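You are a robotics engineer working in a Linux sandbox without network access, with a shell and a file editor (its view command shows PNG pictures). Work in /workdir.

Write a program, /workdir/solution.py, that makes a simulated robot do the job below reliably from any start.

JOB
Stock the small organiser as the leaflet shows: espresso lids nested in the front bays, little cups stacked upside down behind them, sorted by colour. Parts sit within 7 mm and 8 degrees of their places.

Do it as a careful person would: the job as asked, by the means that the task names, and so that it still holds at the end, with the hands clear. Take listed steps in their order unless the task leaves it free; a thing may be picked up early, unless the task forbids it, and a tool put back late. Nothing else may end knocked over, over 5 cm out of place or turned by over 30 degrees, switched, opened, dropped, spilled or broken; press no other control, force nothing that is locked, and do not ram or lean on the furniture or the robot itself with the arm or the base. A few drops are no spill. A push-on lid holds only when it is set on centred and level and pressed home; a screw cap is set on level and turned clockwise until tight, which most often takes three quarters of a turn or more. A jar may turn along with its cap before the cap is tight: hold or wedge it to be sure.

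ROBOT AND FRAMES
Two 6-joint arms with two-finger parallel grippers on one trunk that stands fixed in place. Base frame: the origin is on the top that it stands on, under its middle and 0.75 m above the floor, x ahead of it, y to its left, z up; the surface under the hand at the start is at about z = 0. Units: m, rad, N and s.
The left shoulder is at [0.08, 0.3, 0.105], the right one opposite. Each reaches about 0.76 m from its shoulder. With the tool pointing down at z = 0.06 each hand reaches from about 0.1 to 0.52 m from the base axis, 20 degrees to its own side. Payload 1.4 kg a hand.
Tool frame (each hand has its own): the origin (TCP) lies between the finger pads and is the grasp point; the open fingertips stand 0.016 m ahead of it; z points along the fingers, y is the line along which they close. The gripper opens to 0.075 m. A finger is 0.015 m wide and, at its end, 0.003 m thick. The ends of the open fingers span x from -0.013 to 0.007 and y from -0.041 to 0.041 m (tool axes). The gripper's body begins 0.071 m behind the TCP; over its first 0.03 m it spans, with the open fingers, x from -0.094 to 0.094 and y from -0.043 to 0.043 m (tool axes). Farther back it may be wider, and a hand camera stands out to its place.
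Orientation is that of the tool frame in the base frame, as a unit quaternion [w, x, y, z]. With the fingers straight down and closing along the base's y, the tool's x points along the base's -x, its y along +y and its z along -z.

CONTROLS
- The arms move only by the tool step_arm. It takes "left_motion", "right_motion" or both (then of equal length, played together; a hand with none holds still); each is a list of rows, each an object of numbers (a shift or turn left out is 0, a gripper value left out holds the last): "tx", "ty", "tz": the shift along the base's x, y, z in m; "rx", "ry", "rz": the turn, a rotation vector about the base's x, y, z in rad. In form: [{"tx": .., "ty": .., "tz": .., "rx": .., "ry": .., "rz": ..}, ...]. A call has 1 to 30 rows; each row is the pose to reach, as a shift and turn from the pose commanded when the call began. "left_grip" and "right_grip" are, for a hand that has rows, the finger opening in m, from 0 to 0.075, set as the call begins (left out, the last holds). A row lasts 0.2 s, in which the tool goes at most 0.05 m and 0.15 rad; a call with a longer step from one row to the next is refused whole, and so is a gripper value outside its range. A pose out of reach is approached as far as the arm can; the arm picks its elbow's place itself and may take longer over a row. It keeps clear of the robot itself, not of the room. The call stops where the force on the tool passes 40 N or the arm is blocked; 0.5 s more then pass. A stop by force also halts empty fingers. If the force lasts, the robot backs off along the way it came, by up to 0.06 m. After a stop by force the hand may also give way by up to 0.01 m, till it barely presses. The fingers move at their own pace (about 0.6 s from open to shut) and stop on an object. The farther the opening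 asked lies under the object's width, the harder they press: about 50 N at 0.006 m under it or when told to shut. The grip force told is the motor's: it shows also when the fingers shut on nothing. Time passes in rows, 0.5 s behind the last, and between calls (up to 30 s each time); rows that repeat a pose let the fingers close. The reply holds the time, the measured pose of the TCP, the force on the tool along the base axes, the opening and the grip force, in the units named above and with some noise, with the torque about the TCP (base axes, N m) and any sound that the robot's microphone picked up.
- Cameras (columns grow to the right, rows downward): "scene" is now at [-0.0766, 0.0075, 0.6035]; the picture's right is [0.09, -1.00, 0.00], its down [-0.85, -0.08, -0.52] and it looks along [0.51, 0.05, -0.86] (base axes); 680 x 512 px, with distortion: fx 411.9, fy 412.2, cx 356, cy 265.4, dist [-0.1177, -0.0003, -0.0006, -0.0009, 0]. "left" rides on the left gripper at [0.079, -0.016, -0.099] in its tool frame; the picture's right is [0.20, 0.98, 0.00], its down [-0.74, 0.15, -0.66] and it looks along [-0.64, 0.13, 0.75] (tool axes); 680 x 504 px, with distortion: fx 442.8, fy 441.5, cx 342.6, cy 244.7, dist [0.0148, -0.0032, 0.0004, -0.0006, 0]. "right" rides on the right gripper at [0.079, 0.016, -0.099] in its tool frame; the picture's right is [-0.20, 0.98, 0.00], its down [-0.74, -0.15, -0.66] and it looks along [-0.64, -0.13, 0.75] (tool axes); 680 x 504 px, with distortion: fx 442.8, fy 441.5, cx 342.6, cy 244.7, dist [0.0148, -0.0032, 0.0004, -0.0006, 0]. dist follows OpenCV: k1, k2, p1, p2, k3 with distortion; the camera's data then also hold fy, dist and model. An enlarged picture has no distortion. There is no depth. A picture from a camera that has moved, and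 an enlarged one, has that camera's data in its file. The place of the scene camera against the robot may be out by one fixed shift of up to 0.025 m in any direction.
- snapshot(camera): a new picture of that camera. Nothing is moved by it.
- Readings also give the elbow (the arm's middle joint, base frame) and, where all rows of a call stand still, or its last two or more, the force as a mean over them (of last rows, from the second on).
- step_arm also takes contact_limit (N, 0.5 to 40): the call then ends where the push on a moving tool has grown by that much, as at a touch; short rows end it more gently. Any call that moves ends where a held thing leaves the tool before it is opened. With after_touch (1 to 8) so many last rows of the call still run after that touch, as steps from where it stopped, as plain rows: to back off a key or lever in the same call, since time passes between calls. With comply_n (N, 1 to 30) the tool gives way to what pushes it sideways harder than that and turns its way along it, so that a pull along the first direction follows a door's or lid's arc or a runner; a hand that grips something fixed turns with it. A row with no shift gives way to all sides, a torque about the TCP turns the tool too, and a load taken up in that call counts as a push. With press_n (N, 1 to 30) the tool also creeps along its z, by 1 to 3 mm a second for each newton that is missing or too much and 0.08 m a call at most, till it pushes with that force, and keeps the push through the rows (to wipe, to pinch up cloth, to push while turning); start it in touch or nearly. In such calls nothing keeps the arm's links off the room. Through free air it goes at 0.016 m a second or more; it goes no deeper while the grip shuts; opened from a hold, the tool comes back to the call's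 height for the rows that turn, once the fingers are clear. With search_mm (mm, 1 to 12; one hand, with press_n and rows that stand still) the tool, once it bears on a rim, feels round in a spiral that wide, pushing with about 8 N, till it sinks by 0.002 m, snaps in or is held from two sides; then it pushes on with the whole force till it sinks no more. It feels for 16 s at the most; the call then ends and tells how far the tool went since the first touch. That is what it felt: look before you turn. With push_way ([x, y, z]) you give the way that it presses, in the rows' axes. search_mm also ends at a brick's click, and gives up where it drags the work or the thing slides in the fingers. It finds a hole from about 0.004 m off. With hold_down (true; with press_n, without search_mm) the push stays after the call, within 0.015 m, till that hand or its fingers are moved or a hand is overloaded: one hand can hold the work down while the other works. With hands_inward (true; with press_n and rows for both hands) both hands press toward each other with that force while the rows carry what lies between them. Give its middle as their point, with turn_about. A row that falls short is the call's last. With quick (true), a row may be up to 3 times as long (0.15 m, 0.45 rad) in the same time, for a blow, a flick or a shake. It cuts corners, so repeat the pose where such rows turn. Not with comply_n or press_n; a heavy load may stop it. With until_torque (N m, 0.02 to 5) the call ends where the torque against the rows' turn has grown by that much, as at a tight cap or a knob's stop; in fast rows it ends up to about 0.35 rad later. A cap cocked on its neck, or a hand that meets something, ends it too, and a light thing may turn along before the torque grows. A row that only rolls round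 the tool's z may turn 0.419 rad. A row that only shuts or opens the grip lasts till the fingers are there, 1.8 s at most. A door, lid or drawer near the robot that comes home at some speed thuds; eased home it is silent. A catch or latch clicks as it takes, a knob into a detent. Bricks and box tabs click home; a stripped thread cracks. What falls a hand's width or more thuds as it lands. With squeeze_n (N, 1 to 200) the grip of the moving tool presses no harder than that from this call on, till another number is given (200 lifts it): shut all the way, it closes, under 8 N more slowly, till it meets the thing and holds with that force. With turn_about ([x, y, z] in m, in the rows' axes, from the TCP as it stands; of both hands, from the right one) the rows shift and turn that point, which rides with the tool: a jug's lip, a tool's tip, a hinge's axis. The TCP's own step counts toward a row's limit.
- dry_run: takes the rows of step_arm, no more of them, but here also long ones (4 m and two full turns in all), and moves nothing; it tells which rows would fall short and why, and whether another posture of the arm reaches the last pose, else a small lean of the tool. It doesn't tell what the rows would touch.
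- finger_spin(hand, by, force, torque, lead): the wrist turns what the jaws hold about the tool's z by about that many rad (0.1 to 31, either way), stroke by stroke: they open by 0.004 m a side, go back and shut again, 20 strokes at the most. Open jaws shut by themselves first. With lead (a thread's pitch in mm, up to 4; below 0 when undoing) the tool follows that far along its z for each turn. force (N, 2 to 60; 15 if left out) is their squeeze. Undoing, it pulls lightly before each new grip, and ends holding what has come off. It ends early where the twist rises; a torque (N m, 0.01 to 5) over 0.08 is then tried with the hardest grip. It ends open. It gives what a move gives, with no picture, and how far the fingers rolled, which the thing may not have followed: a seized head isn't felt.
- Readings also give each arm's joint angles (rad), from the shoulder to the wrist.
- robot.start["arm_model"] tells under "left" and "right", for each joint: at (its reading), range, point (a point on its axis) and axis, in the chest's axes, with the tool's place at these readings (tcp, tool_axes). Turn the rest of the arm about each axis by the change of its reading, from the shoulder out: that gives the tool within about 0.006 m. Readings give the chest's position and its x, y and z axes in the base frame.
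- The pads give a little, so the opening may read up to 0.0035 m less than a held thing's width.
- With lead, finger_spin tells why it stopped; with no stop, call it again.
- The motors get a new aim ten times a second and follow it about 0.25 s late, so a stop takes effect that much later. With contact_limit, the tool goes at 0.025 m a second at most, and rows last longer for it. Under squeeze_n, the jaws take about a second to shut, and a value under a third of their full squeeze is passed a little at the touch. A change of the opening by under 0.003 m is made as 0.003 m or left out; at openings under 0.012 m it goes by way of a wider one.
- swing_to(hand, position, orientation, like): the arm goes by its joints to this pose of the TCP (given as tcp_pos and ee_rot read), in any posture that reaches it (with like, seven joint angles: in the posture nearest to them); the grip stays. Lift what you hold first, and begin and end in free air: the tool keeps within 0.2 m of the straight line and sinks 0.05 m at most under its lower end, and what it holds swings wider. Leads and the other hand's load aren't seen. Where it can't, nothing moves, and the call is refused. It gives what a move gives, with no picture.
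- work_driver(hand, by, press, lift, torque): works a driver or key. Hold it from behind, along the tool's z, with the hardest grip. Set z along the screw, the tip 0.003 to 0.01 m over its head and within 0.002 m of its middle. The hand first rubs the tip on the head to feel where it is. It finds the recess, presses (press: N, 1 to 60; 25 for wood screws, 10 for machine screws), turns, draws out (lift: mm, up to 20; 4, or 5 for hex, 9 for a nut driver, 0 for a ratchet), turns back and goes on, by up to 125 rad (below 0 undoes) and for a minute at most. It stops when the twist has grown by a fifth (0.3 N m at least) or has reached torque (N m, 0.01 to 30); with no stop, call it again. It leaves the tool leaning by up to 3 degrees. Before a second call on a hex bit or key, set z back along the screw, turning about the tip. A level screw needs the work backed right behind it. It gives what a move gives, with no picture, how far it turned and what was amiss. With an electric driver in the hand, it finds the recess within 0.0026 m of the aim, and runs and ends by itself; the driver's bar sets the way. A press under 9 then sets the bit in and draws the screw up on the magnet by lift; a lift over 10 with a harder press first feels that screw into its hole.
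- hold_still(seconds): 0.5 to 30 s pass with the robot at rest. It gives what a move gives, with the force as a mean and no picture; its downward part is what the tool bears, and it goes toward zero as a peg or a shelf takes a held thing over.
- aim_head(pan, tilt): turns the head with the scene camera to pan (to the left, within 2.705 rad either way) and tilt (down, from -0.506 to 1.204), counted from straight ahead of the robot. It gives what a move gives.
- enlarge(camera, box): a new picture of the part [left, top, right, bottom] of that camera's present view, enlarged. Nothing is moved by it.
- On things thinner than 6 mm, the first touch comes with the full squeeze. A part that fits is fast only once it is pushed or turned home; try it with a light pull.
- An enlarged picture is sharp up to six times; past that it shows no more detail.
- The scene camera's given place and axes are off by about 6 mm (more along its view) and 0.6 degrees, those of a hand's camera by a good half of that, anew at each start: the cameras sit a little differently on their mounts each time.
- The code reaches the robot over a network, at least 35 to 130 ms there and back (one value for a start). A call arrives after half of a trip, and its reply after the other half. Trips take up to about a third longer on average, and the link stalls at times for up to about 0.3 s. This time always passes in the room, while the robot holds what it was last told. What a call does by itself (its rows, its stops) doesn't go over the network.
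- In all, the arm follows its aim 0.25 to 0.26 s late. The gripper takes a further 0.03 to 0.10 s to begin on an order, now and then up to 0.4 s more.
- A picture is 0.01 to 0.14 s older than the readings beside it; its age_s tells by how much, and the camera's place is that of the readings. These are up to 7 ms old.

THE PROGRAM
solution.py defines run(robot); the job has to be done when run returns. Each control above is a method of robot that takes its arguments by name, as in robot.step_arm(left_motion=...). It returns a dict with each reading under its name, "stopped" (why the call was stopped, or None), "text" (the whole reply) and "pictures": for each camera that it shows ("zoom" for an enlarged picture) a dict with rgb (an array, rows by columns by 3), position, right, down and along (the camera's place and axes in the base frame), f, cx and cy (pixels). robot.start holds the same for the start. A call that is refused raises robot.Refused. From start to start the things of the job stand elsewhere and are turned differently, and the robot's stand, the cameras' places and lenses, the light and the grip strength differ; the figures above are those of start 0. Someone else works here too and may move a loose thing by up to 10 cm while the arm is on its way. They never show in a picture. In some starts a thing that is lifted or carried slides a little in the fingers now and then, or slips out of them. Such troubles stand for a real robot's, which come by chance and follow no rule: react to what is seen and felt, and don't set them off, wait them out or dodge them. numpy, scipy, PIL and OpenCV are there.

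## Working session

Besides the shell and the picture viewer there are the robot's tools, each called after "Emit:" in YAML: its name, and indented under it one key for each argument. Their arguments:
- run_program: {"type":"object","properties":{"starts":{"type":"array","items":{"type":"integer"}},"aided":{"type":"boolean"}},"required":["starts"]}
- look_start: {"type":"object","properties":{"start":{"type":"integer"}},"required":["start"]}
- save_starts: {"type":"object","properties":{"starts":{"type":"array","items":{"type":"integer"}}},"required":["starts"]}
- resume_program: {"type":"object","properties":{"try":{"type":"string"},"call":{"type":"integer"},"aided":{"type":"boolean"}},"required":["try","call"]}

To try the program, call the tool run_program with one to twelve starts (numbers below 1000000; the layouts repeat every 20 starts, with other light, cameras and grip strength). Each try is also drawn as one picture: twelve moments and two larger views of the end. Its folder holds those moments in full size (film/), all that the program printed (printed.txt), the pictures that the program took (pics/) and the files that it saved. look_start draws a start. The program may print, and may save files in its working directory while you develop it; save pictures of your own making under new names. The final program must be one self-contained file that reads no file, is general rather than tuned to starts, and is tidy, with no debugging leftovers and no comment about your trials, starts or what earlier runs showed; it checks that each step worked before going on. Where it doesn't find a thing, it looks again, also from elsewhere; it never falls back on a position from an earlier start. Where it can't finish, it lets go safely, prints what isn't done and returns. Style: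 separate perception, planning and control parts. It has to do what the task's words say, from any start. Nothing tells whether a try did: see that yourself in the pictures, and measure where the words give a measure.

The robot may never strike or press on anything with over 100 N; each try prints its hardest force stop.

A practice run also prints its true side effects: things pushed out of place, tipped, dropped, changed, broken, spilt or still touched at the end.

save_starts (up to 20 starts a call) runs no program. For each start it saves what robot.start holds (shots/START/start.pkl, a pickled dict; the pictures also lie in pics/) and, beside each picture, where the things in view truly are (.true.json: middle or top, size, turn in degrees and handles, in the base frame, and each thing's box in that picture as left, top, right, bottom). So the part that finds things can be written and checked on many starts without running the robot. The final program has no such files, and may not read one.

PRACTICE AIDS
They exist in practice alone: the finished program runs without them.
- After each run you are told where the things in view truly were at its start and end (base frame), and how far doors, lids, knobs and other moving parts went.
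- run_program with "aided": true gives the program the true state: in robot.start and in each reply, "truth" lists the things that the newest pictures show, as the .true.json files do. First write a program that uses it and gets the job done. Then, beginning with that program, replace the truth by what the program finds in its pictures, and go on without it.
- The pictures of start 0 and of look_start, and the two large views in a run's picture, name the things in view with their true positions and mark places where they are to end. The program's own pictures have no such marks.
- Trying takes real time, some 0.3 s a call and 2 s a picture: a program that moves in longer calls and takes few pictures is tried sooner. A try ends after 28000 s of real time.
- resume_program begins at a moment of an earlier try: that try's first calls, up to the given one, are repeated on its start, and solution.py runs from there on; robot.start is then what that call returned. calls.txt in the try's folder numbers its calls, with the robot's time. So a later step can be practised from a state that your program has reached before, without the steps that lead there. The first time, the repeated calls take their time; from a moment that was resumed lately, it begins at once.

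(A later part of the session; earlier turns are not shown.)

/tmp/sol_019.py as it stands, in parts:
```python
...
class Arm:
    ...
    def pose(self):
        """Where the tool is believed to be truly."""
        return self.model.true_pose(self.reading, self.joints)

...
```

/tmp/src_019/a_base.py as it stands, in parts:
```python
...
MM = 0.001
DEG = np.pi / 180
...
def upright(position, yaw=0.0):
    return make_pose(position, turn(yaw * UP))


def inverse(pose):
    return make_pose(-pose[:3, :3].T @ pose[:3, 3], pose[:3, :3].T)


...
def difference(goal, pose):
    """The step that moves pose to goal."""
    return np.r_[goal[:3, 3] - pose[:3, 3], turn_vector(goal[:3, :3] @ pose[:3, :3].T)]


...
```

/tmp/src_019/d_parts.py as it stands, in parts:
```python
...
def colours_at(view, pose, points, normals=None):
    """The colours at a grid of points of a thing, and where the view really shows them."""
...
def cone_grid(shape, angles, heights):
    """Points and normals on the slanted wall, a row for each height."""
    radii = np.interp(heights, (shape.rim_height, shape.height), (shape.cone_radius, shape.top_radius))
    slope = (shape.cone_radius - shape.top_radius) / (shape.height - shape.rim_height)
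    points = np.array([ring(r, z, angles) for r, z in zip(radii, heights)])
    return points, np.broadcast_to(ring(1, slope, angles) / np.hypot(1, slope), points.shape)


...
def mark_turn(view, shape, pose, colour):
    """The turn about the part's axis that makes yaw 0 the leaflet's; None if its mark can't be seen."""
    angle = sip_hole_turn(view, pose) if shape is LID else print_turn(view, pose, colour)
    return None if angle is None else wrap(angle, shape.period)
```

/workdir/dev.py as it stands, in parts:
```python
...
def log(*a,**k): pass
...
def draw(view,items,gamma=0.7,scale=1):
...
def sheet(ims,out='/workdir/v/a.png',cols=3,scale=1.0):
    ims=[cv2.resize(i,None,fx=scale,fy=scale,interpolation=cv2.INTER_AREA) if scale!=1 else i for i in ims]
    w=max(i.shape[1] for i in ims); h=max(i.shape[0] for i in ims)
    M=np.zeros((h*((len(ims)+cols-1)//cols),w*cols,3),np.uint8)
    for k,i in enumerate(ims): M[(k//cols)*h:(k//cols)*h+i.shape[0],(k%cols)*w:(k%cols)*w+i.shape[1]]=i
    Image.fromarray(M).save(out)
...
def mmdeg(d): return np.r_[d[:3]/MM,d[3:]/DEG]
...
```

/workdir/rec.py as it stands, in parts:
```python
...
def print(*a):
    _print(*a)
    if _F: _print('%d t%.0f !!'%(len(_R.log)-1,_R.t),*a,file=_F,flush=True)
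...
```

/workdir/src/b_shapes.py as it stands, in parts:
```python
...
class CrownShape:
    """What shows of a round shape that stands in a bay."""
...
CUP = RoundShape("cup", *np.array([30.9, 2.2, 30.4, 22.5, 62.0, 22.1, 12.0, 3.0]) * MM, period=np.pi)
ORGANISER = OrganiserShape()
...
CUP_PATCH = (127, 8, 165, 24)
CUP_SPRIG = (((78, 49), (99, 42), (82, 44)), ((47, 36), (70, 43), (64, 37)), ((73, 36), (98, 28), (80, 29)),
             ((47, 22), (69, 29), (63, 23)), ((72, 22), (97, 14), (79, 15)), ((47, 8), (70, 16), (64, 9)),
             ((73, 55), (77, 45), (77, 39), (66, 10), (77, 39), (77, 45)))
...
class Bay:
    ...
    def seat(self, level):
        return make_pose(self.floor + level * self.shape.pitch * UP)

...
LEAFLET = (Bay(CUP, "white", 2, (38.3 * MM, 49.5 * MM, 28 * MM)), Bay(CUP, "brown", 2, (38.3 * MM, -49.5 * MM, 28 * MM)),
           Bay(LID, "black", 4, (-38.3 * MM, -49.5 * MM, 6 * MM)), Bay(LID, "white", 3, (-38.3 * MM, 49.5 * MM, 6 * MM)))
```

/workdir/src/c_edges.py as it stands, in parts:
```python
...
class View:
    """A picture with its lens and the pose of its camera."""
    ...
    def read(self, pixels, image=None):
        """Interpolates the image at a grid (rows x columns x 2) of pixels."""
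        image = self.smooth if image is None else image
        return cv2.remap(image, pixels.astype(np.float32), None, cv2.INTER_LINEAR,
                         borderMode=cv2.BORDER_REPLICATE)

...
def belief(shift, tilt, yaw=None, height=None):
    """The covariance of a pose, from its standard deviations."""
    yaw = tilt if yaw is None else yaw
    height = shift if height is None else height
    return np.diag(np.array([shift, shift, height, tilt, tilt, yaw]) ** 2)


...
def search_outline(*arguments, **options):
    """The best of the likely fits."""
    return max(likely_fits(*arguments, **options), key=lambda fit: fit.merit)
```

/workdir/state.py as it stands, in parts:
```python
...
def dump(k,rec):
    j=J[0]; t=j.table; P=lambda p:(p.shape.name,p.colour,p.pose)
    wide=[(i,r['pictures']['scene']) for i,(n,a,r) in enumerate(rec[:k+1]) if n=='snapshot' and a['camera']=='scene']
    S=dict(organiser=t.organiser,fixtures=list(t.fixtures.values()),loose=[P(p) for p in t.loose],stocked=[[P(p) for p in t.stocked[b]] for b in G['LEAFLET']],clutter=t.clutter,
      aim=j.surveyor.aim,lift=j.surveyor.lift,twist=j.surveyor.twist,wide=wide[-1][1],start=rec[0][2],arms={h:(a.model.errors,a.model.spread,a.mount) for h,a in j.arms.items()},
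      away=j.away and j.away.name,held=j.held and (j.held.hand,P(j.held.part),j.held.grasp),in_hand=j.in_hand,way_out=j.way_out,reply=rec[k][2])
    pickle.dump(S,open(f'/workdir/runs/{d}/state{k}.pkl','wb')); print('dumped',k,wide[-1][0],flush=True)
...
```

```bash
cd /workdir; cut -c1-200 runs/025_start66/dev.txt | grep -A3 'survey' | grep 'survey\|TRUE cup' | head -30;  cut -c1-200 runs/025_start66/dev.txt | awk '/^3[4-9][0-9] t|^[4-9][0-9][0-9] t/{p=1} p' | grep -v 'down\|insp\|TRUE cup\| top \|locate\| mark mark\|STOP\|turned\|open' | sed -n '20,170p'
```

```text
12 t14 survey org [262.6 -68. ] 0.5 loose 11 all True
20 t39 survey org [262.6 -68. ] 0.5 loose 11 all True
22 t39 survey org [262.6 -68. ] 0.5 loose 11 all True
29 t54 survey org [262.6 -68. ] 0.5 loose 11 all True
31 t54 survey org [262.6 -68. ] 0.5 loose 11 all True
55 t88 survey org [262.6 -68. ] 0.5 loose 10 all True 
75 t181 survey org [262.6 -68. ] 0.5 loose 10 all True 
88 t201 survey org [262.6 -68. ] 0.5 loose 10 all True 
105 t230 survey org [262.6 -68. ] 0.5 loose 10 all True 
120 t256 survey org [262.6 -68. ] 0.5 loose 11 all True
125 t284 survey org [262.6 -68. ] 0.5 loose 11 all True
153 t327 survey org [262.6 -68. ] 0.5 loose 10 all True 
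      TRUE cup [-2.3  1.5] z 28 yaw 180 tilt 0
177 t364 survey org [262.6 -68. ] 0.5 loose 10 all True 
      TRUE cup [-2.3  1.5] z 28 yaw 180 tilt 0
207 t404 survey org [262.6 -68. ] 0.5 loose 10 all True 
      TRUE cup [-2.3 -0.5] z 28 yaw 180 tilt 0 
      TRUE cup [-2.3 -0.5] z 40 yaw 0 tilt 0
227 t430 survey org [262.6 -68. ] 0.5 loose 9 all True 
      TRUE cup [-3.3 -1.5] z 28 yaw 180 tilt 0 
245 t456 survey org [262.6 -68. ] 0.5 loose 10 all True 
      TRUE cup [-1.3  0.5] z 28 yaw 180 tilt 0 
      TRUE cup [-1.3  0.5] z 40 yaw 0 tilt 0
264 t483 survey org [262.6 -68. ] 0.5 loose 9 all True 
      TRUE cup [-2.3  0.5] z 28 yaw 180 tilt 0 
282 t508 survey org [262.6 -68. ] 0.5 loose 10 all True 
      TRUE cup [-2.3  1.5] z 28 yaw 180 tilt 0 
      TRUE cup [-2.3  1.5] z 40 yaw 0 tilt 0
300 t535 survey org [262.6 -68. ] 0.5 loose 9 all True 
      TRUE cup [-2.3  0.5] z 28 yaw 180 tilt 0 
394 t676 survey org [262.6 -68. ] 0.5 loose 7 all True 
394 t676 MOVE black lid at (0.177, 0.096) right lean 17 yaw 61 -> 1 BAY cost 5.9
404 t696 grip [-0.  -0.4 -0.6  0.  -0.1 -0.3] gap 64.4/29.6 Fz 1.9
406 t698 held s0.80 v0.88 [-0.3 -0.5  0.2 -0.8  1.  -1.1] gap 64.4/28.5 Fz -0.4 mark -1
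407 t700 !! INJECT drop black lid at [178.   38.2  77.4] in org [-83.6 106.9  77.4]
410 t703 !! Trying again, because injected drop.
411 t703 held? s0.16 v0.88 [-2.4  4.9 -0.8 -0.   4.9 -0.1] gap 62.3/0.0 Fz -0.6 mark None
411 t703 !! Drawing back again, because the black lid is not in the hand.
417 t710 fallen s0.67 v1.00 {'merit': 0.61, 'shape': 'lid', 'at': array([193.7,  34.3,  26.6]), 'tilt': 56, 'low': -4}
417 t710 fallen s0.17 v1.00 {'merit': np.float32(0.12), 'shape': 'cup', 'at': array([196.9,  90.7,  27.3]), 'tilt': 97, 'low': 0}
417 t710 survey org [262.6 -68. ] 0.5 loose 6 all True 
      TRUE TIPPED {'name': 'espresso lid', 'centre': [0.212, 0.028, 0.031], 'size': [0.065, 0.065, 0.015], 'yaw': -51.0, 'tilt': 55, 'foot_top_z': [0.0, 0.063]}
417 t710 MOVE black lid at (0.196, 0.029) left lean -15 yaw -45 -> -45 UP world lean 40 side -7 cost 7.4
419 t737 sight s0.71 v1.00 [ 3.1 -0.8 -0.9  2.  -0.3  2.1]
422 t739 sight s0.70 v0.91 [-0.7  0.9  0.4  1.8  1.6 -0.1]
426 t744 grip [-0.4  0.5  0.9  0.2  0.  -0.1] gap 64.1/23.3 Fz 0.4
428 t745 held s0.67 v0.77 [-0.6  1.9  0.9  5.   0.7  3.4] gap 64.1/23.6 Fz -2.4 mark None
429 t745 held s0.67 v0.77 [-0.   0.  -0.   0.3 -0.2 -0.1] gap 64.1/23.6 Fz -2.4 mark None
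432 t751 bay s0.80 v1.00 [-0.9  0.1  0.1  0.1  0.8 -0. ] mark 0 {'part': 'white cup at (0.298, -0.016)', 'anyhow': False}
432 t751 bay s0.90 v1.00 [-0.6  0.1 -0.3  0.1  0.8  0. ] mark 0 {'part': 'brown cup at (0.301, -0.117)', 'anyhow': False}
432 t751 survey org [262.6 -68. ] 0.5 loose 6 all True 
      TRUE TIPPED {'name': 'espresso lid', 'centre': [0.143, 0.466, 0.147], 'size': [0.065, 0.065, 0.015], 'yaw': 58.0, 'tilt': 23, 'foot_top_z': [0.125, 0.169]}
432 t751 MOVE black lid at (0.196, 0.029) left lean -10 yaw -45 -> -45 [130. 100.] cost 5.3
434 t759 held s0.76 v0.77 [-0.6  0.3  1.1 -1.3 -1.2 -0.3] gap 64.1/22.7 Fz -1.0 mark None
443 t770 fallen s0.73 v1.00 {'merit': 0.73, 'shape': 'lid', 'at': array([130. ,  98.7,   4.4]), 'tilt': 2, 'low': -4}
443 t770 bay s0.80 v1.00 [-0.9  0.1  0.1  0.1  0.8 -0. ] mark 0 {'part': 'white cup at (0.298, -0.016)', 'anyhow': False}
443 t770 bay s0.90 v1.00 [-0.5  0.1 -0.3  0.1  0.7  0. ] mark 0 {'part': 'brown cup at (0.301, -0.117)', 'anyhow': False}
443 t770 survey org [262.6 -68. ] 0.5 loose 7 all True 
443 t770 MOVE black lid at (0.318, -0.337) right lean 10 yaw 57 -> -78 [ 318.  -337.3] cost 14.8
454 t792 grip [-0.9  0.3 -0.9  0.2  0.5  0.2] gap 64.1/22.1 Fz 5.6
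456 t793 held s0.78 v0.85 [ 0.8 -0.9  0.6 -1.1  0.1 -0.8] gap 64.1/22.7 Fz -1.0 mark -1
458 t798 held s0.83 v0.86 [ 0.  -0.1 -0.2 -0.3 -0.4  1.1] gap 64.1/22.3 Fz -0.3 mark 1
468 t812 fallen s0.90 v1.00 {'merit': 0.9, 'shape': 'lid', 'at': array([ 322.4, -337.5,    6.2]), 'tilt': 1, 'low': -2}
468 t812 bay s0.80 v1.00 [-0.8  0.1  0.   0.1  0.8 -0. ] mark 0 {'part': 'white cup at (0.298, -0.016)', 'anyhow': False}
468 t812 bay s0.90 v1.00 [-0.5  0.1 -0.3  0.2  0.7  0. ] mark 0 {'part': 'brown cup at (0.301, -0.117)', 'anyhow': False}
468 t812 survey org [262.6 -68. ] 0.5 loose 7 all True 
468 t812 MOVE black lid at (0.322, -0.337) right lean 17 yaw -18 -> 1 BAY cost 9.9
477 t831 grip [-0.3  2.3 -0.9  0.2  0.2  0.2] gap 64.4/29.0 Fz 3.7
479 t832 held s0.87 v0.88 [-1.  -2.2  0.1 -0.5 -0.   0.1] gap 64.4/29.7 Fz -1.4 mark 0
481 t837 held s0.78 v0.87 [-0.4 -0.   0.4  0.2  0.1 -1. ] gap 64.4/29.3 Fz 1.2 mark -1
485 t840 held s0.71 v0.87 [ 0.1 -0.  -0.2 -0.1 -0.1  0. ] gap 64.4/28.7 Fz 0.4 mark 0
495 t854 bay s0.76 v1.00 [-2.   0.  -0.3  0.5  2.6  0. ] mark -1 {'part': 'black lid at (0.225, -0.118)', 'anyhow': False}
495 t854 bay s0.79 v1.00 [-0.9  0.1  0.1  0.   0.8 -0. ] mark 0 {'part': 'white cup at (0.298, -0.016)', 'anyhow': False}
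495 t854 bay s0.90 v1.00 [-0.7  0.1 -0.3  0.1  0.8  0. ] mark 0 {'part': 'brown cup at (0.301, -0.117)', 'anyhow': False}
495 t854 judge {'dev': np.float64(0.19)}
495 t854 survey org [262.6 -68. ] 0.5 loose 6 all True 
      TRUE lid [-1.7 -0.5] z 6 yaw 0 tilt 0
495 t854 MOVE black lid at (0.129, 0.098) left lean 17 yaw -11 -> -30 [350. 140.] cost 13.4
503 t875 grip [-0.2  1.6 -0.5 -0.1  0.2  0.3] gap 64.1/18.1 Fz 4.0
505 t876 held s0.84 v0.86 [-1.5 -1.1  1.2  1.5 -0.2 -0.2] gap 64.1/17.9 Fz -0.1 mark 0
507 t880 held s0.80 v0.85 [-0.  -0.1 -0.2 -0.7  0.5 -0.2] gap 64.1/17.9 Fz -0.3 mark 0
515 t892 bay s0.80 v1.00 [-0.9  0.1  0.   0.   0.8 -0. ] mark 0 {'part': 'white cup at (0.298, -0.016)', 'anyhow': False}
515 t892 bay s0.90 v1.00 [-0.7  0.1 -0.3  0.2  0.8  0. ] mark 0 {'part': 'brown cup at (0.301, -0.117)', 'anyhow': False}
515 t892 bay s0.77 v1.00 [-0.5  0.1 -0.2  0.6  2.5  0. ] mark 0 {'part': 'black lid at (0.223, -0.118)', 'anyhow': False}
515 t892 survey org [262.6 -68. ] 0.5 loose 6 all True 
      TRUE lid [-1.7 -0.5] z 6 yaw 0 tilt 0
515 t892 MOVE black lid at (0.350, 0.140) left lean 17 yaw 10 -> -4 BAY cost 9.7
525 t912 grip [ 0.5 -1.6 -0.3 -0.5 -0.2  0.3] gap 64.1/27.4 Fz 3.5
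527 t913 held s0.77 v0.85 [-2.3  1.6  0.7  0.1  0.  -0. ] gap 64.1/28.0 Fz -1.5 mark 0
528 t918 !! INJECT drop black lid at [224.8 -55.1 124.9] in org [-37.7  13.2 124.9]
531 t922 !! Trying again, because injected drop.
532 t922 held? s0.16 v0.84 [0.7 0.4 1.1 1.3 4.1 0. ] gap 61.9/0.0 Fz 0.1 mark None
532 t922 !! Drawing back again, because the black lid is not in the hand.
538 t928 fallen s0.52 v1.00 {'merit': 0.52, 'shape': 'lid', 'at': array([225. ,  -4.1,   8.5]), 'tilt': 179, 'low': 1}
538 t928 fallen s0.27 v1.00 {'merit': np.float32(0.13), 'shape': 'cup', 'at': array([304.3, 170.2,  41.4]), 'tilt': 65, 'low': 0}
538 t928 survey org [262.6 -68. ] 0.5 loose 5 all True 
      TRUE lid [-1.7 -0.5] z 6 yaw 0 tilt 0 
      TRUE lid [-2.7 15.5] z 6 yaw 151 tilt 180
538 t928 MOVE black lid at (0.225, -0.004) left lean -130 yaw -40 -> -40 UP world lean 49 side -1 cost 22.0
540 t973 sight s0.34 v0.78 [ 1.  -2.7  0.4  1.   1.4 -0. ]
540 t973 !! Trying again, because the black lid at (0.225, -0.004) is not there.
545 t980 fallen s0.54 v1.00 {'merit': 0.54, 'shape': 'lid', 'at': array([224.9,  -4. ,   8.6]), 'tilt': 179, 'low': 1}
545 t980 fallen s0.17 v1.00 {'merit': np.float32(0.08), 'shape': 'lid', 'at': array([298.7, 111.8,  27.3]), 'tilt': 122, 'low': 0}
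545 t980 survey org [262.6 -68. ] 0.5 loose 5 all True 
      TRUE lid [-1.7 -0.5] z 6 yaw 0 tilt 0 
      TRUE lid [-2.7 15.5] z 6 yaw 151 tilt 180
545 t980 MOVE black lid at (0.225, -0.004) left lean -130 yaw 20 -> 20 UP world lean 49 side 0 cost 25.4
548 t1020 sight s0.46 v0.83 [ 8.5  5.6 -0.4 -0.8  0.5  0. ]
552 t1024 sight s0.48 v0.77 [-3.1 -0.4  1.1 -1.7  0.2  0. ]
557 t1030 grip [ 0.6 -6.8 -4.3 -1.6  0.4  0.2] gap 62.6/1.8 Fz 7.9
559 t1032 held? s0.19 v0.89 [-6.5 -0.9 -4.4  2.3  0.3 -0. ] gap 62.3/0.9 Fz -1.1 mark None
560 t1032 held? s0.22 v0.97 [-7.  -5.6 -4.4  2.3  1.3 -0.2] gap 62.3/0.9 Fz -1.1 mark None
565 t1039 bay s0.78 v1.00 [ 0.8 -0.6  0.1  0.2  0.3  0. ] mark -1 {'part': 'white cup at (0.294, -0.023)', 'anyhow': False}
565 t1039 bay s0.87 v1.00 [ 0.9  0.3 -0.1  0.2  1.1  0. ] mark 1 {'part': 'brown cup at (0.305, -0.123)', 'anyhow': False}
565 t1039 bay s0.80 v1.00 [-0.2 -1.2 -0.3  1.   2.1  0. ] mark 1 {'part': 'black lid at (0.227, -0.131)', 'anyhow': False}
565 t1039 judge {'dev': np.float64(1.0)}
565 t1039 !! The white cup at (0.295, -0.024) does not sit well.
565 t1039 judge {'dev': np.float64(0.3)}
565 t1039 judge {'dev': np.float64(0.29)}
565 t1039 survey org [262.5 -77.7] 5.0 loose 6 all True 
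      TRUE lid [-1.4 -1.9] z 6 yaw 1 tilt 0 
      TRUE lid [ 0.4 10.3] z 6 yaw 153 tilt 180
565 t1039 MOVE black lid at (0.225, -0.004) left lean -30 yaw 20 -> 0 [130. 100.] cost 8.2
568 t1054 held? s0.05 v0.87 [ 1.4 -0.7 -0.3  0.  -1.5 -0.5] gap 62.3/0.1 Fz 1.1 mark None
568 t1054 !! Trying again, because the black lid is not in the hand.
572 t1061 bay s0.78 v1.00 [-0.3  0.2 -0.   0.1  0.3  0. ] mark 0 {'part': 'white cup at (0.295, -0.024)', 'anyhow': False}
595 t1083 bay s0.86 v1.00 [-1.   0.2 -0.2  0.2  1.   0. ] mark 0 {'part': 'brown cup at (0.307, -0.123)', 'anyhow': False}
595 t1083 bay s0.80 v1.00 [-0.4  0.2 -0.2  1.   2.  -0. ] mark 0 {'part': 'black lid at (0.228, -0.132)', 'anyhow': False}
595 t1083 bay s0.42 v1.00 [-8.1 11.6 -0.2  0.5  3.5  0. ] mark None {'part': 'black lid at (0.220, -0.032)', 'anyhow': True}
595 t1083 judge {'dev': np.float64(1.0)}
595 t1083 !! The white cup at (0.295, -0.024) does not sit well.
595 t1083 survey org [262.5 -77.7] 5.0 loose 6 all False 
      TRUE lid [-1.4 -1.9] z 6 yaw 1 tilt 0 
      TRUE lid [ 0.4 10.3] z 6 yaw 153 tilt 180
595 t1083 MOVE white cup at (0.295, -0.024) left lean 17 yaw -53 -> -45 BAY cost 0.2
607 t1107 grip [-0.1  0.4 -2.4  0.2  0.1  0.1] gap 48.2/2.4 Fz -0.3
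609 t1109 held s0.74 v0.80 [ 1.9 -3.8 -0.9  0.3  0.7  3.4] gap 48.2/1.0 Fz 0.0 mark 4
610 t1109 held s0.73 v0.80 [ 0.  -0.  -0.  -0.   0.   0.4] gap 48.2/1.0 Fz 0.0 mark 1
621 t1118 fallen s0.67 v1.00 {'merit': np.float32(0.64), 'shape': 'cup', 'at': array([315. , -25.1,  31.9]), 'tilt': 0, 'low': 1}
621 t1118 fallen s0.83 v1.00 {'merit': np.float32(0.53), 'shape': 'cup', 'at': array([ 311.8, -124.7,   64.7]), 'tilt': 1, 'low': 33}
621 t1118 fallen s0.57 v1.00 {'merit': np.float32(0.48), 'shape': 'lid', 'at': array([223.3, -21.5,   8. ]), 'tilt': 179, 'low': 0}
621 t1118 fallen s0.61 v1.00 {'merit': np.float32(0.36), 'shape': 'cup', 'at': array([630.3, 375.5,  26.1]), 'tilt': 97, 'low': -1}
621 t1118 fallen s0.58 v1.00 {'merit': np.float32(0.31), 'shape': 'cup', 'at': array([262.6, 279.4,  67.8]), 'tilt': 43, 'low': 24}
621 t1118 fallen s0.54 v1.00 {'merit': np.float32(0.25), 'shape': 'cup', 'at': array([493.6, 342.5,  65.1]), 'tilt': 134, 'low': 27}
647 t1249 bay s0.80 v1.00 [ 1.4 -0.6 -0.3 -0.1  0.7  0. ] mark 1 {'part': 'white cup at (0.296, -0.024)', 'anyhow': False}
647 t1249 bay s0.87 v1.00 [-1.   0.2 -0.1  0.2  1.   0. ] mark 0 {'part': 'brown cup at (0.307, -0.123)', 'anyhow': False}
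647 t1249 bay s0.81 v1.00 [-0.3  0.2 -0.3  1.1  1.9  0. ] mark 0 {'part': 'black lid at (0.228, -0.132)', 'anyhow': False}
647 t1249 bay s0.47 v1.00 [-7.2 11.9 -2.2  5.   3.8 -0. ] mark None {'part': 'black lid at (0.220, -0.032)', 'anyhow': True}
647 t1249 judge {'dev': np.float64(0.63)}
647 t1249 survey org [262.5 -77.7] 5.0 loose 5 all False 
      TRUE TIPPED {'name': 'little paper cup', 'centre': [0.148, 0.474, 0.122], 'size': [0.062, 0.062, 0.062], 'yaw': 38.0, 'tilt': 8, 'foot_top_z': [0.085, 0.159]} 
      TRUE lid [-1.4 -1.9] z 6 yaw 1 tilt 0 
      TRUE lid [ 0.4 10.3] z 6 yaw 153 tilt 180
647 t1249 MOVE white cup at (0.295, -0.024) left lean 17 yaw -53 -> -45 BAY cost 0.1
650 t1263 held s0.73 v0.81 [-0.3  1.4  0.3  1.2 -0.   3.1] gap 48.2/0.5 Fz -1.5 mark 6
653 t1266 held s0.75 v0.80 [ 0.1 -1.2 -0.3 -0.9  0.1 -3.2] gap 48.2/0.5 Fz 1.1 mark -3
665 t1282 bay s0.77 v1.00 [-2.1  2.6 -0.1  0.2  0.4  0. ] mark -7 {'part': 'white cup at (0.296, -0.025)', 'anyhow': False}
671 t1282 fallen s0.84 v1.00 {'merit': np.float32(0.63), 'shape': 'lid', 'at': array([ 435.3, -181.7,   28.2]), 'tilt': 49, 'low': -1}
671 t1282 fallen s0.80 v1.00 {'merit': np.float32(0.54), 'shape': 'cup', 'at': array([300.8, -23. ,  65.3]), 'tilt': 1, 'low': 34}
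671 t1282 fallen s0.64 v1.00 {'merit': np.float32(0.38), 'shape': 'lid', 'at': array([211.6, 310.9,  30.7]), 'tilt': 65, 'low': -2}
671 t1282 fallen s0.67 v1.00 {'merit': np.float32(0.35), 'shape': 'lid', 'at': array([434.3,  -7.3,  27.8]), 'tilt': 49, 'low': -2}
671 t1282 fallen s0.42 v1.00 {'merit': np.float32(0.26), 'shape': 'lid', 'at': array([472.2, 329.9,  55.1]), 'tilt': 48, 'low': 26}
671 t1282 fallen s0.44 v1.00 {'merit': np.float32(0.25), 'shape': 'cup', 'at': array([635.4, 306. ,  27.2]), 'tilt': 97, 'low': 0}
671 t1282 judge {'dev': np.float64(0.87)}
671 t1282 !! The white cup at (0.295, -0.023) does not sit well.
671 t1282 survey org [262.5 -77.7] 5.0 loose 6 all True 
      TRUE lid [-1.4 -1.9] z 6 yaw 1 tilt 0 
      TRUE lid [ 0.4 10.3] z 6 yaw 153 tilt 180
671 t1282 MOVE black lid at (0.429, -0.181) right lean 75 yaw 5 -> 5 UP world lean 26 side 5 cost 3.8
674 t1396 sight s0.34 v1.00 [-4.5 -5.  -0.4  0.4 -4.  -0.4]
674 t1396 !! Trying again, because the black lid at (0.429, -0.181) is not there.
678 t1404 bay s0.77 v1.00 [-0.3  0.2  0.   0.1  0.2 -0. ] mark 0 {'part': 'white cup at (0.295, -0.023)', 'anyhow': False}
684 t1404 fallen s0.82 v1.00 {'merit': np.float32(0.59), 'shape': 'lid', 'at': array([ 438., -179.,   25.]), 'tilt': 131, 'low': 0}
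684 t1404 fallen s0.79 v1.00 {'merit': np.float32(0.54), 'shape': 'cup', 'at': array([300.7, -23.1,  65.4]), 'tilt': 1, 'low': 34}
684 t1404 fallen s0.45 v1.00 {'merit': np.float32(0.25), 'shape': 'cup', 'at': array([633.3, 304.8,  27. ]), 'tilt': 97, 'low': 0}
684 t1404 fallen s0.47 v1.00 {'merit': np.float32(0.21), 'shape': 'cup', 'at': array([371.4, -44.7,  43.2]), 'tilt': 49, 'low': 0}
684 t1404 fallen s0.37 v1.00 {'merit': np.float32(0.19), 'shape': 'lid', 'at': array([496.8, 329.7,  29.8]), 'tilt': 47, 'low': 1}
684 t1404 fallen s0.43 v1.00 {'merit': np.float32(0.19), 'shape': 'cup', 'at': array([ 677.1, -327. ,   25.7]), 'tilt': 99, 'low': -1}
684 t1404 judge {'dev': np.float64(0.88)}
684 t1404 survey org [262.5 -77.7] 5.0 loose 5 all True 
      TRUE lid [-1.4 -1.9] z 6 yaw 1 tilt 0 
```

```bash
cd /workdir; cat > t59.py <<'E'
import re,glob,numpy as np
for d in sorted(glob.glob('runs/01[79]_*')+glob.glob('runs/025_*')):
    L=open(d+'/dev.txt').read().split('\n'); out=[]; seen=0
    for i,l in enumerate(L):
        m=re.match(r"(\d+) t\d+ bay s(\S+) v\S+ \[(.*?)\] mark (\S+) \{'part': '(\w+) cup",l)
        if m and i+1<len(L) and 'judge' in ' '.join(L[i+1:i+4]):
            e=[float(x) for x in m.group(3).split()]
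            j=next((k for k in range(i,min(i+12,len(L))) if 'survey' in L[k]),None)
            if j is None: continue
            T=[]
            for k in range(j+1,j+14):
                if k>=len(L) or 'TRUE' not in L[k]: break
                t=re.match(r"\s+TRUE cup \[(.*?)\] z (\d+) yaw (\S+)",L[k])
                if t: T.append((t.group(1).split(),int(t.group(2)),(float(t.group(3))+90)%180-90))
            if abs(e[0])+abs(e[1])>0 and len(T)>seen or m.group(4) not in('0','1','-1'):
                out.append('%s%s %+.1f %+.1f m%s T%s'%(m.group(5)[0],m.group(1),e[0],e[1],m.group(4),[int(t[2]) for t in T])); seen=len(T)
    print(d[5:],' | '.join(out[:6]))
E
python t59.py
```

```text
017_start42 
017_start43 
017_start44 
017_start45 
017_start46 
017_start47 
017_start48 
017_start50 
017_start51 
017_start52 
019_start49 w64 -1.9 -1.3 m-2 T[1] | w119 -3.3 -1.3 m-4 T[1, 1] | b150 -3.6 +0.5 mNone T[1, 1, 2] | b205 -2.9 -0.2 m1 T[1, 1, 1, 1]
019_start53 w71 -0.3 +0.2 m-2 T[-1] | w128 -2.4 -0.5 m-3 T[-2, -2] | b157 -2.2 -0.7 mNone T[-2, -2, 0] | b187 -4.7 +3.2 m-2 T[-2, -2, 2, 2] | b323 +0.5 -0.0 m2 T[-2, -2, 2, 2] | b422 +0.4 -0.0 m2 T[-2, -2, 2, 2]
019_start54 w59 -3.2 -1.2 m-2 T[1] | w114 -1.5 +0.5 mNone T[1, 1] | b144 -2.5 -1.9 m-3 T[1, 1, 0] | w144 -0.9 -0.1 m-2 T[1, 1, 0] | b173 -3.0 +0.5 m-3 T[1, 1, 0, 0]
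019_start55 w65 -1.8 -1.0 m-2 T[0] | w121 -1.2 +0.8 m-3 T[-1, -1] | b150 -3.4 -1.6 m-2 T[-1, -1, 1] | b179 -3.3 +1.1 m-2 T[-1, -1, 1, 1]
019_start56 w58 -1.4 -1.0 m-1 T[0] | w113 +0.1 +1.5 m-1 T[0, 0] | b143 -2.7 -0.3 m-4 T[0, 0, -1] | b173 -3.1 +1.1 m-3 T[0, 0, -1, -1]
019_start57 w61 -0.2 -2.6 m-1 T[0] | w119 -1.2 +0.7 m-1 T[1, 1] | b148 -3.3 -1.5 mNone T[1, 1, 0] | b177 -4.2 +1.2 m-4 T[1, 1, 0, 0]
019_start58 w59 -1.6 -1.1 m-1 T[0] | w119 +0.8 +0.9 m0 T[1, 1] | b149 -3.1 +0.6 m-3 T[1, 1, 0] | b178 -3.0 +0.2 m-3 T[1, 1, 0, 0]
019_start59 w61 -0.8 -1.0 m-1 T[0] | w113 -0.2 +0.0 m-1 T[0, 0] | b142 -3.5 -0.4 mNone T[0, 0, 1] | b172 -3.2 +0.2 mNone T[0, 0, 1, 1] | b198 -2.4 +0.1 mNone T[0, 0, 1, 1] | b246 -2.4 +0.1 mNone T[0, 0, 1, 1]
019_start60 w60 -1.6 -0.1 m-2 T[0] | w118 -0.5 -0.2 m-2 T[-1, -1] | b147 -4.5 -1.0 mNone T[-1, -1, 0] | b176 -2.8 +0.9 mNone T[-1, -1, 1, 1] | b205 -2.4 +0.2 m-2 T[0, 0, 1, 1] | b253 -2.4 +0.1 mNone T[0, 0, 1, 1]
019_start61 w59 -2.7 -3.0 m-1 T[0] | w144 -3.2 -1.4 m-1 T[0, 0] | w152 -0.2 -0.1 m-18 T[0, 0] | w171 -3.3 -3.9 m-4 T[-4] | w218 -0.4 -3.9 m-10 T[-9] | w255 +0.1 -3.0 m-2 T[-1]
025_start62 w113 -1.1 +0.4 m-2 T[0] | w164 -0.8 -0.3 m-2 T[1, 1] | b192 -3.8 +0.4 mNone T[1, 1, 0] | b321 -4.1 -1.2 m-1 T[1, 1, 0, 0]
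025_start64 w493 -3.4 +15.8 mNone T[-1] | w493 +20.6 +14.9 mNone T[-1] | w493 +29.0 -26.8 mNone T[-1]
025_start66 w153 -4.0 +1.6 m-4 T[0] | w207 -4.2 -0.2 m-7 T[0, 0] | w245 -3.7 +0.3 m-7 T[0, 0] | w282 -4.2 +1.3 m-8 T[0, 0] | w316 -3.0 +2.5 m-7 T[1, 1] | b344 -0.5 -2.0 m0 T[1, 1, 0]
025_start69 w60 -2.7 -0.7 m-2 T[1] | w120 -2.8 -0.1 m-2 T[1, 0] | b149 -3.8 +0.4 mNone T[1, 0, 0] | b205 -3.8 -1.7 mNone T[1, 0, -1, -1] | b255 +0.2 -0.1 m-2 T[1, 0, -1, -1] | b417 -1.4 +0.3 m-2 T[1, 0, -1, -1]
```

```bash
cd /workdir; cat > t60.py <<'E'
from dev import *
rec=pickle.load(open('runs/025_start66/log.pkl','rb'))
ims=[]
for k in (153,207,245,282):
    p=rec[k][2]['pictures']['zoom']; im=(255*(np.asarray(p['rgb'])/255)**0.7).astype(np.uint8)
    ims.append(cv2.resize(im[0:300,100:400],None,fx=2,fy=2,interpolation=cv2.INTER_CUBIC))
    T=rec[k][2]['truth']; print([t for t in (T if isinstance(T,list) else T['things']) if 'little' in t['name'] or 'small' in t['name']])
sheet(ims,cols=2)
pickle.dump([rec[k][2] for k in (153,207,245,282)],open('/tmp/c66.pkl','wb'))
E
python t60.py
```

```text
[{'name': 'small organiser', 'centre': [0.282, -0.075, 0.033], 'size': [0.201, 0.157, 0.066], 'yaw': -90.0, 'tilt': 0, 'foot_top_z': [0.0, 0.066]}, {'name': 'little paper cup', 'centre': [0.318, -0.024, 0.059], 'size': [0.062, 0.062, 0.062], 'yaw': 90.0, 'tilt': 0, 'foot_top_z': [0.028, 0.09]}, {'name': 'little paper cup', 'centre': [0.387, 0.183, 0.031], 'size': [0.062, 0.062, 0.062], 'yaw': -45.0, 'tilt': 0, 'foot_top_z': [0.0, 0.062]}, {'name': 'little paper cup', 'centre': [0.392, 0.087, 0.031], 'size': [0.062, 0.062, 0.062], 'yaw': -65.0, 'tilt': 0, 'foot_top_z': [0.0, 0.062]}, {'name': 'little paper cup', 'centre': [0.437, -0.347, 0.031], 'size': [0.062, 0.062, 0.062], 'yaw': 5.0, 'tilt':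 0, 'foot_top_z': [0.0, 0.062]}]
[{'name': 'small organiser', 'centre': [0.282, -0.075, 0.033], 'size': [0.201, 0.157, 0.066], 'yaw': -90.0, 'tilt': 0, 'foot_top_z': [0.0, 0.066]}, {'name': 'little paper cup', 'centre': [0.318, -0.026, 0.059], 'size': [0.062, 0.062, 0.062], 'yaw': 90.0, 'tilt': 0, 'foot_top_z': [0.028, 0.09]}, {'name': 'little paper cup', 'centre': [0.318, -0.026, 0.071], 'size': [0.062, 0.062, 0.062], 'yaw': -90.0, 'tilt': 0, 'foot_top_z': [0.04, 0.102]}, {'name': 'little paper cup', 'centre': [0.392, 0.087, 0.031], 'size': [0.062, 0.062, 0.062], 'yaw': -65.0, 'tilt': 0, 'foot_top_z': [0.0, 0.062]}, {'name': 'little paper cup', 'centre': [0.437, -0.347, 0.031], 'size': [0.062, 0.062, 0.062], 'yaw': 5.0, 'tilt': 0, 'foot_top_z': [0.0, 0.062]}]
[{'name': 'small organiser', 'centre': [0.282, -0.075, 0.033], 'size': [0.201, 0.157, 0.066], 'yaw': -90.0, 'tilt': 0, 'foot_top_z': [0.0, 0.066]}, {'name': 'little paper cup', 'centre': [0.319, -0.025, 0.059], 'size': [0.062, 0.062, 0.062], 'yaw': 90.0, 'tilt': 0, 'foot_top_z': [0.028, 0.09]}, {'name': 'little paper cup', 'centre': [0.319, -0.025, 0.071], 'size': [0.062, 0.062, 0.062], 'yaw': -90.0, 'tilt': 0, 'foot_top_z': [0.04, 0.102]}, {'name': 'little paper cup', 'centre': [0.392, 0.087, 0.031], 'size': [0.062, 0.062, 0.062], 'yaw': -65.0, 'tilt': 0, 'foot_top_z': [0.0, 0.062]}, {'name': 'little paper cup', 'centre': [0.437, -0.347, 0.031], 'size': [0.062, 0.062, 0.062], 'yaw': 5.0, 'tilt': 0, 'foot_top_z': [0.0, 0.062]}]
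[{'name': 'small organiser', 'centre': [0.282, -0.075, 0.033], 'size': [0.201, 0.157, 0.066], 'yaw': -90.0, 'tilt': 0, 'foot_top_z': [0.0, 0.066]}, {'name': 'little paper cup', 'centre': [0.318, -0.024, 0.059], 'size': [0.062, 0.062, 0.062], 'yaw': 90.0, 'tilt': 0, 'foot_top_z': [0.028, 0.09]}, {'name': 'little paper cup', 'centre': [0.318, -0.024, 0.071], 'size': [0.062, 0.062, 0.062], 'yaw': -90.0, 'tilt': 0, 'foot_top_z': [0.04, 0.102]}, {'name': 'little paper cup', 'centre': [0.392, 0.087, 0.031], 'size': [0.062, 0.062, 0.062], 'yaw': -65.0, 'tilt': 0, 'foot_top_z': [0.0, 0.062]}, {'name': 'little paper cup', 'centre': [0.437, -0.347, 0.031], 'size': [0.062, 0.062, 0.062], 'yaw': 5.0, 'tilt': 0, 'foot_top_z': [0.0, 0.062]}]
```

View /workdir/v/a.png

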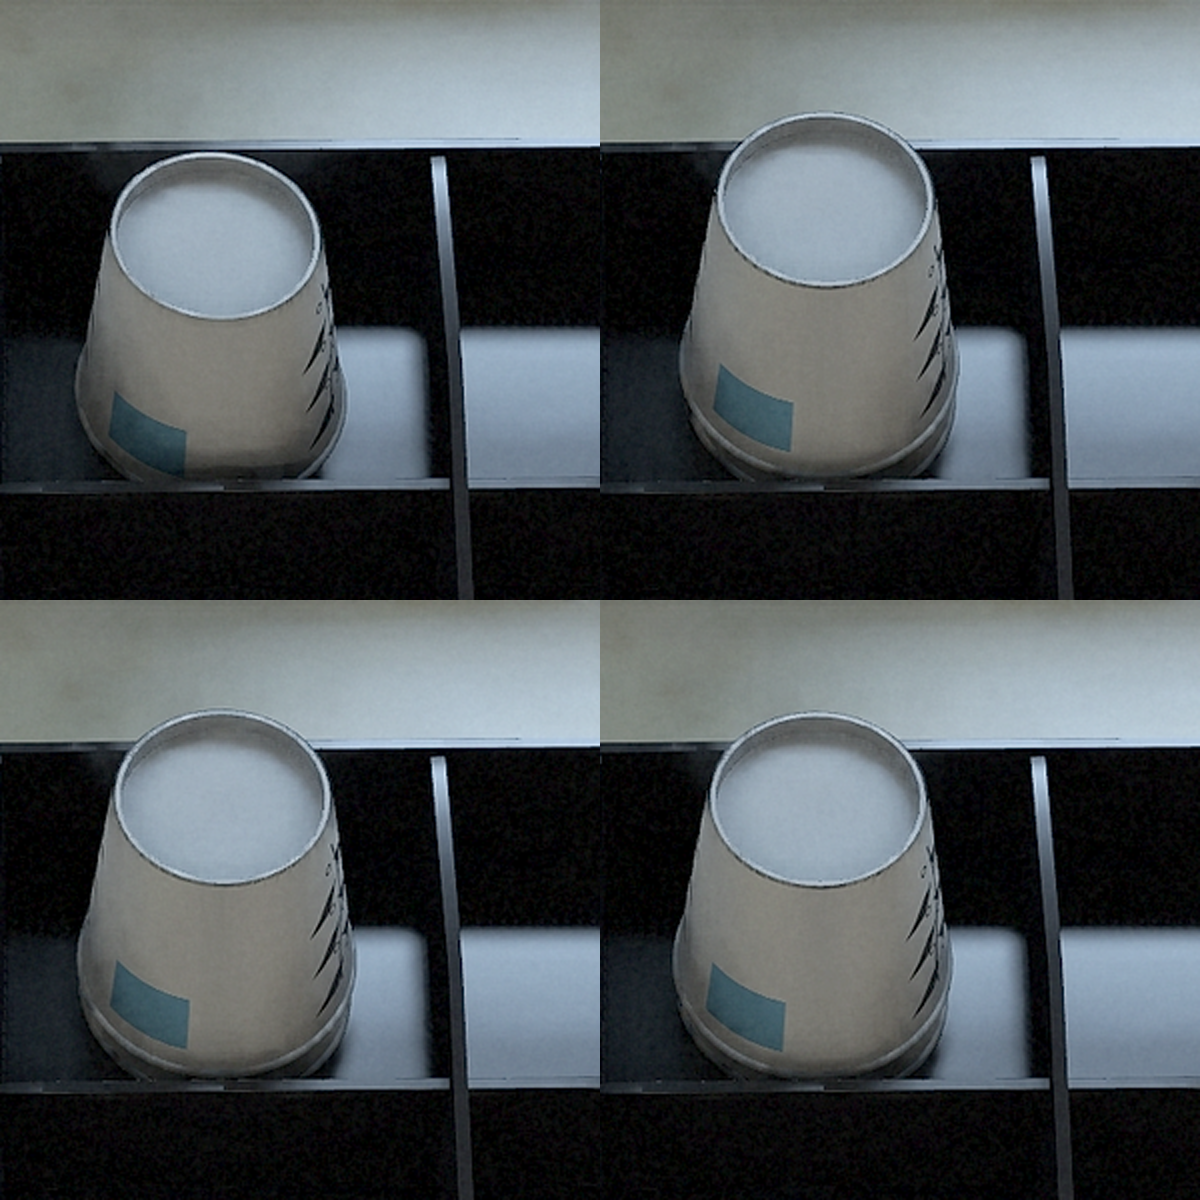

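```bash
cd /workdir; cat > t61.py <<'E'
from dev import *
R=pickle.load(open('/tmp/c66.pkl','rb')); ims=[]
for r,lev in zip(R,(0,1,1,1)):
    v=View(r['pictures']['zoom']); O=upright((0.282,-0.075,0),0)
    f=search_outline(v,ORGANISER,O,belief(0.02,0.7*DEG,yaw=2*DEG),0.03,0.016); print('org',f.support,mmdeg(difference(f.pose,O)))
    v.pose=O@inverse(f.pose)@v.pose
    P=O@LEAFLET[0].seat(lev)
    fit=search_outline(v,CrownShape(CUP),P,belief(4*MM,1*DEG,height=1*MM),0.01)
    print(fit.support,mmdeg(difference(fit.pose,P)),mark_turn(v,CUP,fit.pose,'white')/DEG)
    f2=search_outline(v,CUP,P,belief(4*MM,1*DEG,height=3*MM),0.01); print('  full',f2.support,mmdeg(difference(f2.pose,P)),mark_turn(v,CUP,f2.pose,'white')/DEG)
    heights=np.arange(2.0,62.0,0.25)*MM
    col,sh=colours_at(v,fit.pose,*cone_grid(CUP,np.arange(90,270,0.25)*DEG,heights))
    im=(255*(col/255)**0.6).astype(np.uint8); im[~sh]//=2; im=np.ascontiguousarray(im)
    T=lambda a,h:(int((a-90)*4),int((h-2)*4))
    cv2.rectangle(im,T(*CUP_PATCH[:2]),T(*CUP_PATCH[2:]),(255,0,0),1)
    for leaf in CUP_SPRIG:
        for o in (0,180): cv2.polylines(im,[np.array([T(a+o,h) for a,h in leaf])],True,(255,0,0),1)
    ims.append(im[::-1]); ims.append(draw(v,[(CUP,fit.pose)],scale=2)[0:600,200:800] if len(ims)<3 else im[:1])
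sheet([ims[0],ims[2],ims[1],ims[3]],cols=2)
E
python t61.py
```

```text
org 0.8336609853072661 [-23.78   5.87   2.2   -0.16   0.35   0.52]
0.7031864050014046 [-3.71  1.62 -1.13 -0.23  0.76  0.  ] -4.000000000000005
  full 0.6348179555052837 [ 0.5   1.36 -6.21 -0.24  0.4  -0.  ] -0.9999999999999887
org 0.8103285969360668 [-23.79   5.85   2.22  -0.16   0.35   0.52]
0.8010016088324313 [-4.2  -0.1  -0.11  0.15  0.69  0.  ] -6.999999999999972
  full 0.8191119118508694 [ 2.32 -0.48 -5.02  0.08 -0.63 -0.  ] 0.0
org 0.8121606488476438 [-23.79   5.86   2.19  -0.17   0.36   0.52]
0.7843834926984329 [-3.6   0.4  -0.1   0.11  0.63 -0.  ] -6.999999999999972
  full 0.8212017524747639 [ 2.31  0.04 -3.95  0.01 -0.66 -0.  ] -0.9999999999999887
org 0.8122780563998978 [-23.78   5.88   2.2   -0.15   0.35   0.53]
0.7740236345668919 [-4.18  1.33 -0.14  0.13  0.75  0.  ] -8.00000000000001
  full 0.8154930994527598 [ 2.08  0.96 -4.55 -0.01 -0.63 -0.  ] 0.0
```

View /workdir/v/a.png

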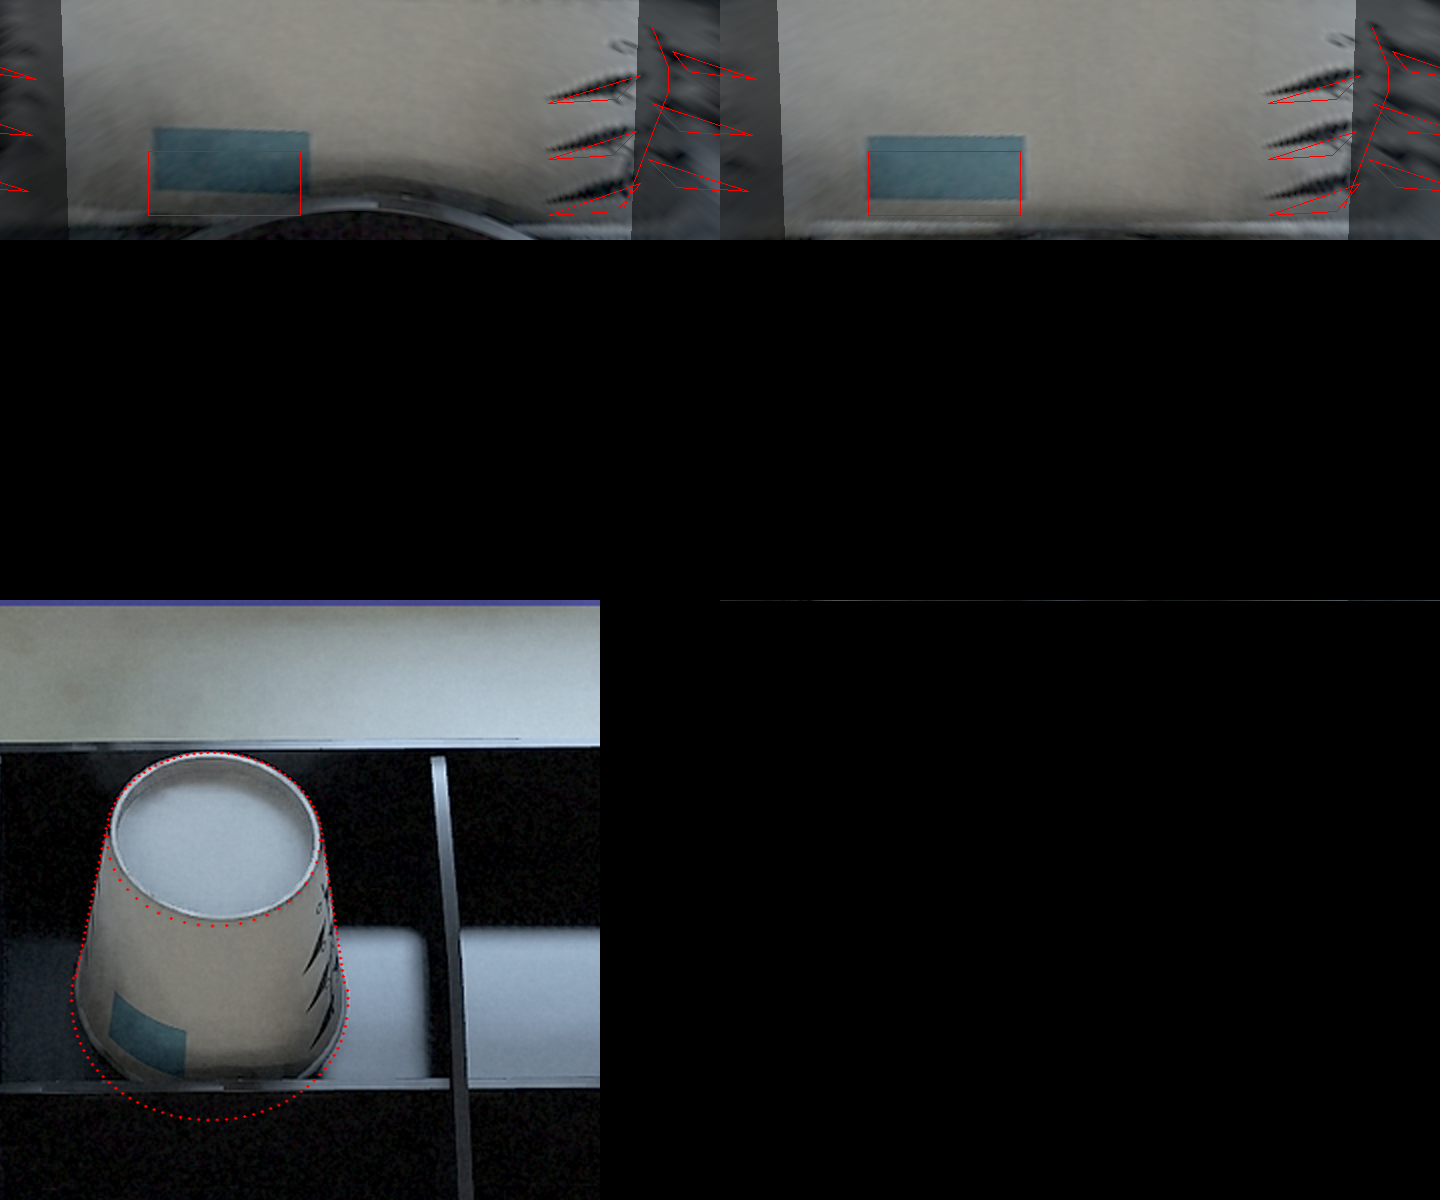

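```bash
cd /workdir; cat > dumpprint.py <<'E'
import sys,pickle,glob,os,numpy as np,inspect
src=open(sys.argv[1]).read(); d=sys.argv[2]; last=int(sys.argv[3]); os.makedirs('/tmp/rp'+d,exist_ok=True)
G={'__name__':'__main__'}; exec(src,G); out=[]; _p=G['print_turn']; DEG=np.pi/180
def pt(view,pose,colour):
    a=_p(view,pose,colour); st=[f.function for f in inspect.stack()[1:6]]
    ctx=next((s for s in st if s in('measure_in_bay','_admit','sight_part','see_held','has_turned')),'?')
    col,sh=G['colours_at'](view,pose,*G['cone_grid'](G['CUP'],np.arange(360)*DEG,np.arange(4.0,58.0)*1e-3))
    T=G['_R'].truth; T=T if isinstance(T,list) else T['things']; T=[t for t in T if t['name']=='little paper cup']
    t=min(T,key=lambda t:np.linalg.norm(np.array(t['centre'])-pose[:3,3]-(0,0,0.031))) if T else None
    out.append(dict(run=d,k=R.k,ctx=ctx,col=col.astype(np.float16),sh=sh,colour=colour,old=a,yaw=G['yaw_of'](pose),truth=t,pose=pose,org=J[0].table.organiser))
    return a
G['print_turn']=pt; J=[]; _i=G['Job'].__init__
def init(s,r): J.append(s); _i(s,r)
G['Job'].__init__=init
class Replay:
    class Refused(Exception): pass
    def __init__(s,d):
        s.rec=pickle.load(open(f'/workdir/runs/{d}/log.pkl','rb'))[:last]; s.start=s.rec[0][2]; s.k=0
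    def __getattr__(s,n):
        def g(**a):
            s.k+=1
            if s.k>=len(s.rec) or s.rec[s.k][0]!=n: raise SystemExit('end of log %d'%s.k)
            return s.rec[s.k][2]
        return g
G['Rec'].save=lambda s:0; os.chdir('/tmp/rp'+d); R=Replay(d)
try: G['run'](R)
except SystemExit as e: print(d,e,len(out))
pickle.dump(out,open(f'/tmp/print_{d}.pkl','wb'))
E
export OMP_NUM_THREADS=1
time ( (for s in 49 54 57 59; do python dumpprint.py /tmp/sol_019.py 019_start$s 215; done) & (for s in 53 55 58 60; do python dumpprint.py /tmp/sol_019.py 019_start$s 215; done) ; wait ) 2>&1 | grep -v Trying | tail -20; df -h /workdir | tail -1; du -sh runs
```

```text
Drawing back again, because the black lid is not in the hand.
019_start53 end of log 215 124
019_start49 end of log 215 146
019_start55 end of log 215 131
019_start54 end of log 215 123
019_start57 end of log 215 127
019_start58 end of log 215 128
019_start60 end of log 215 126
019_start59 end of log 215 130
/dev/vda        252G   14G   68G  17% /
12G	runs
real	6m59.205s
user	12m55.303s
sys	0m10.331s
```

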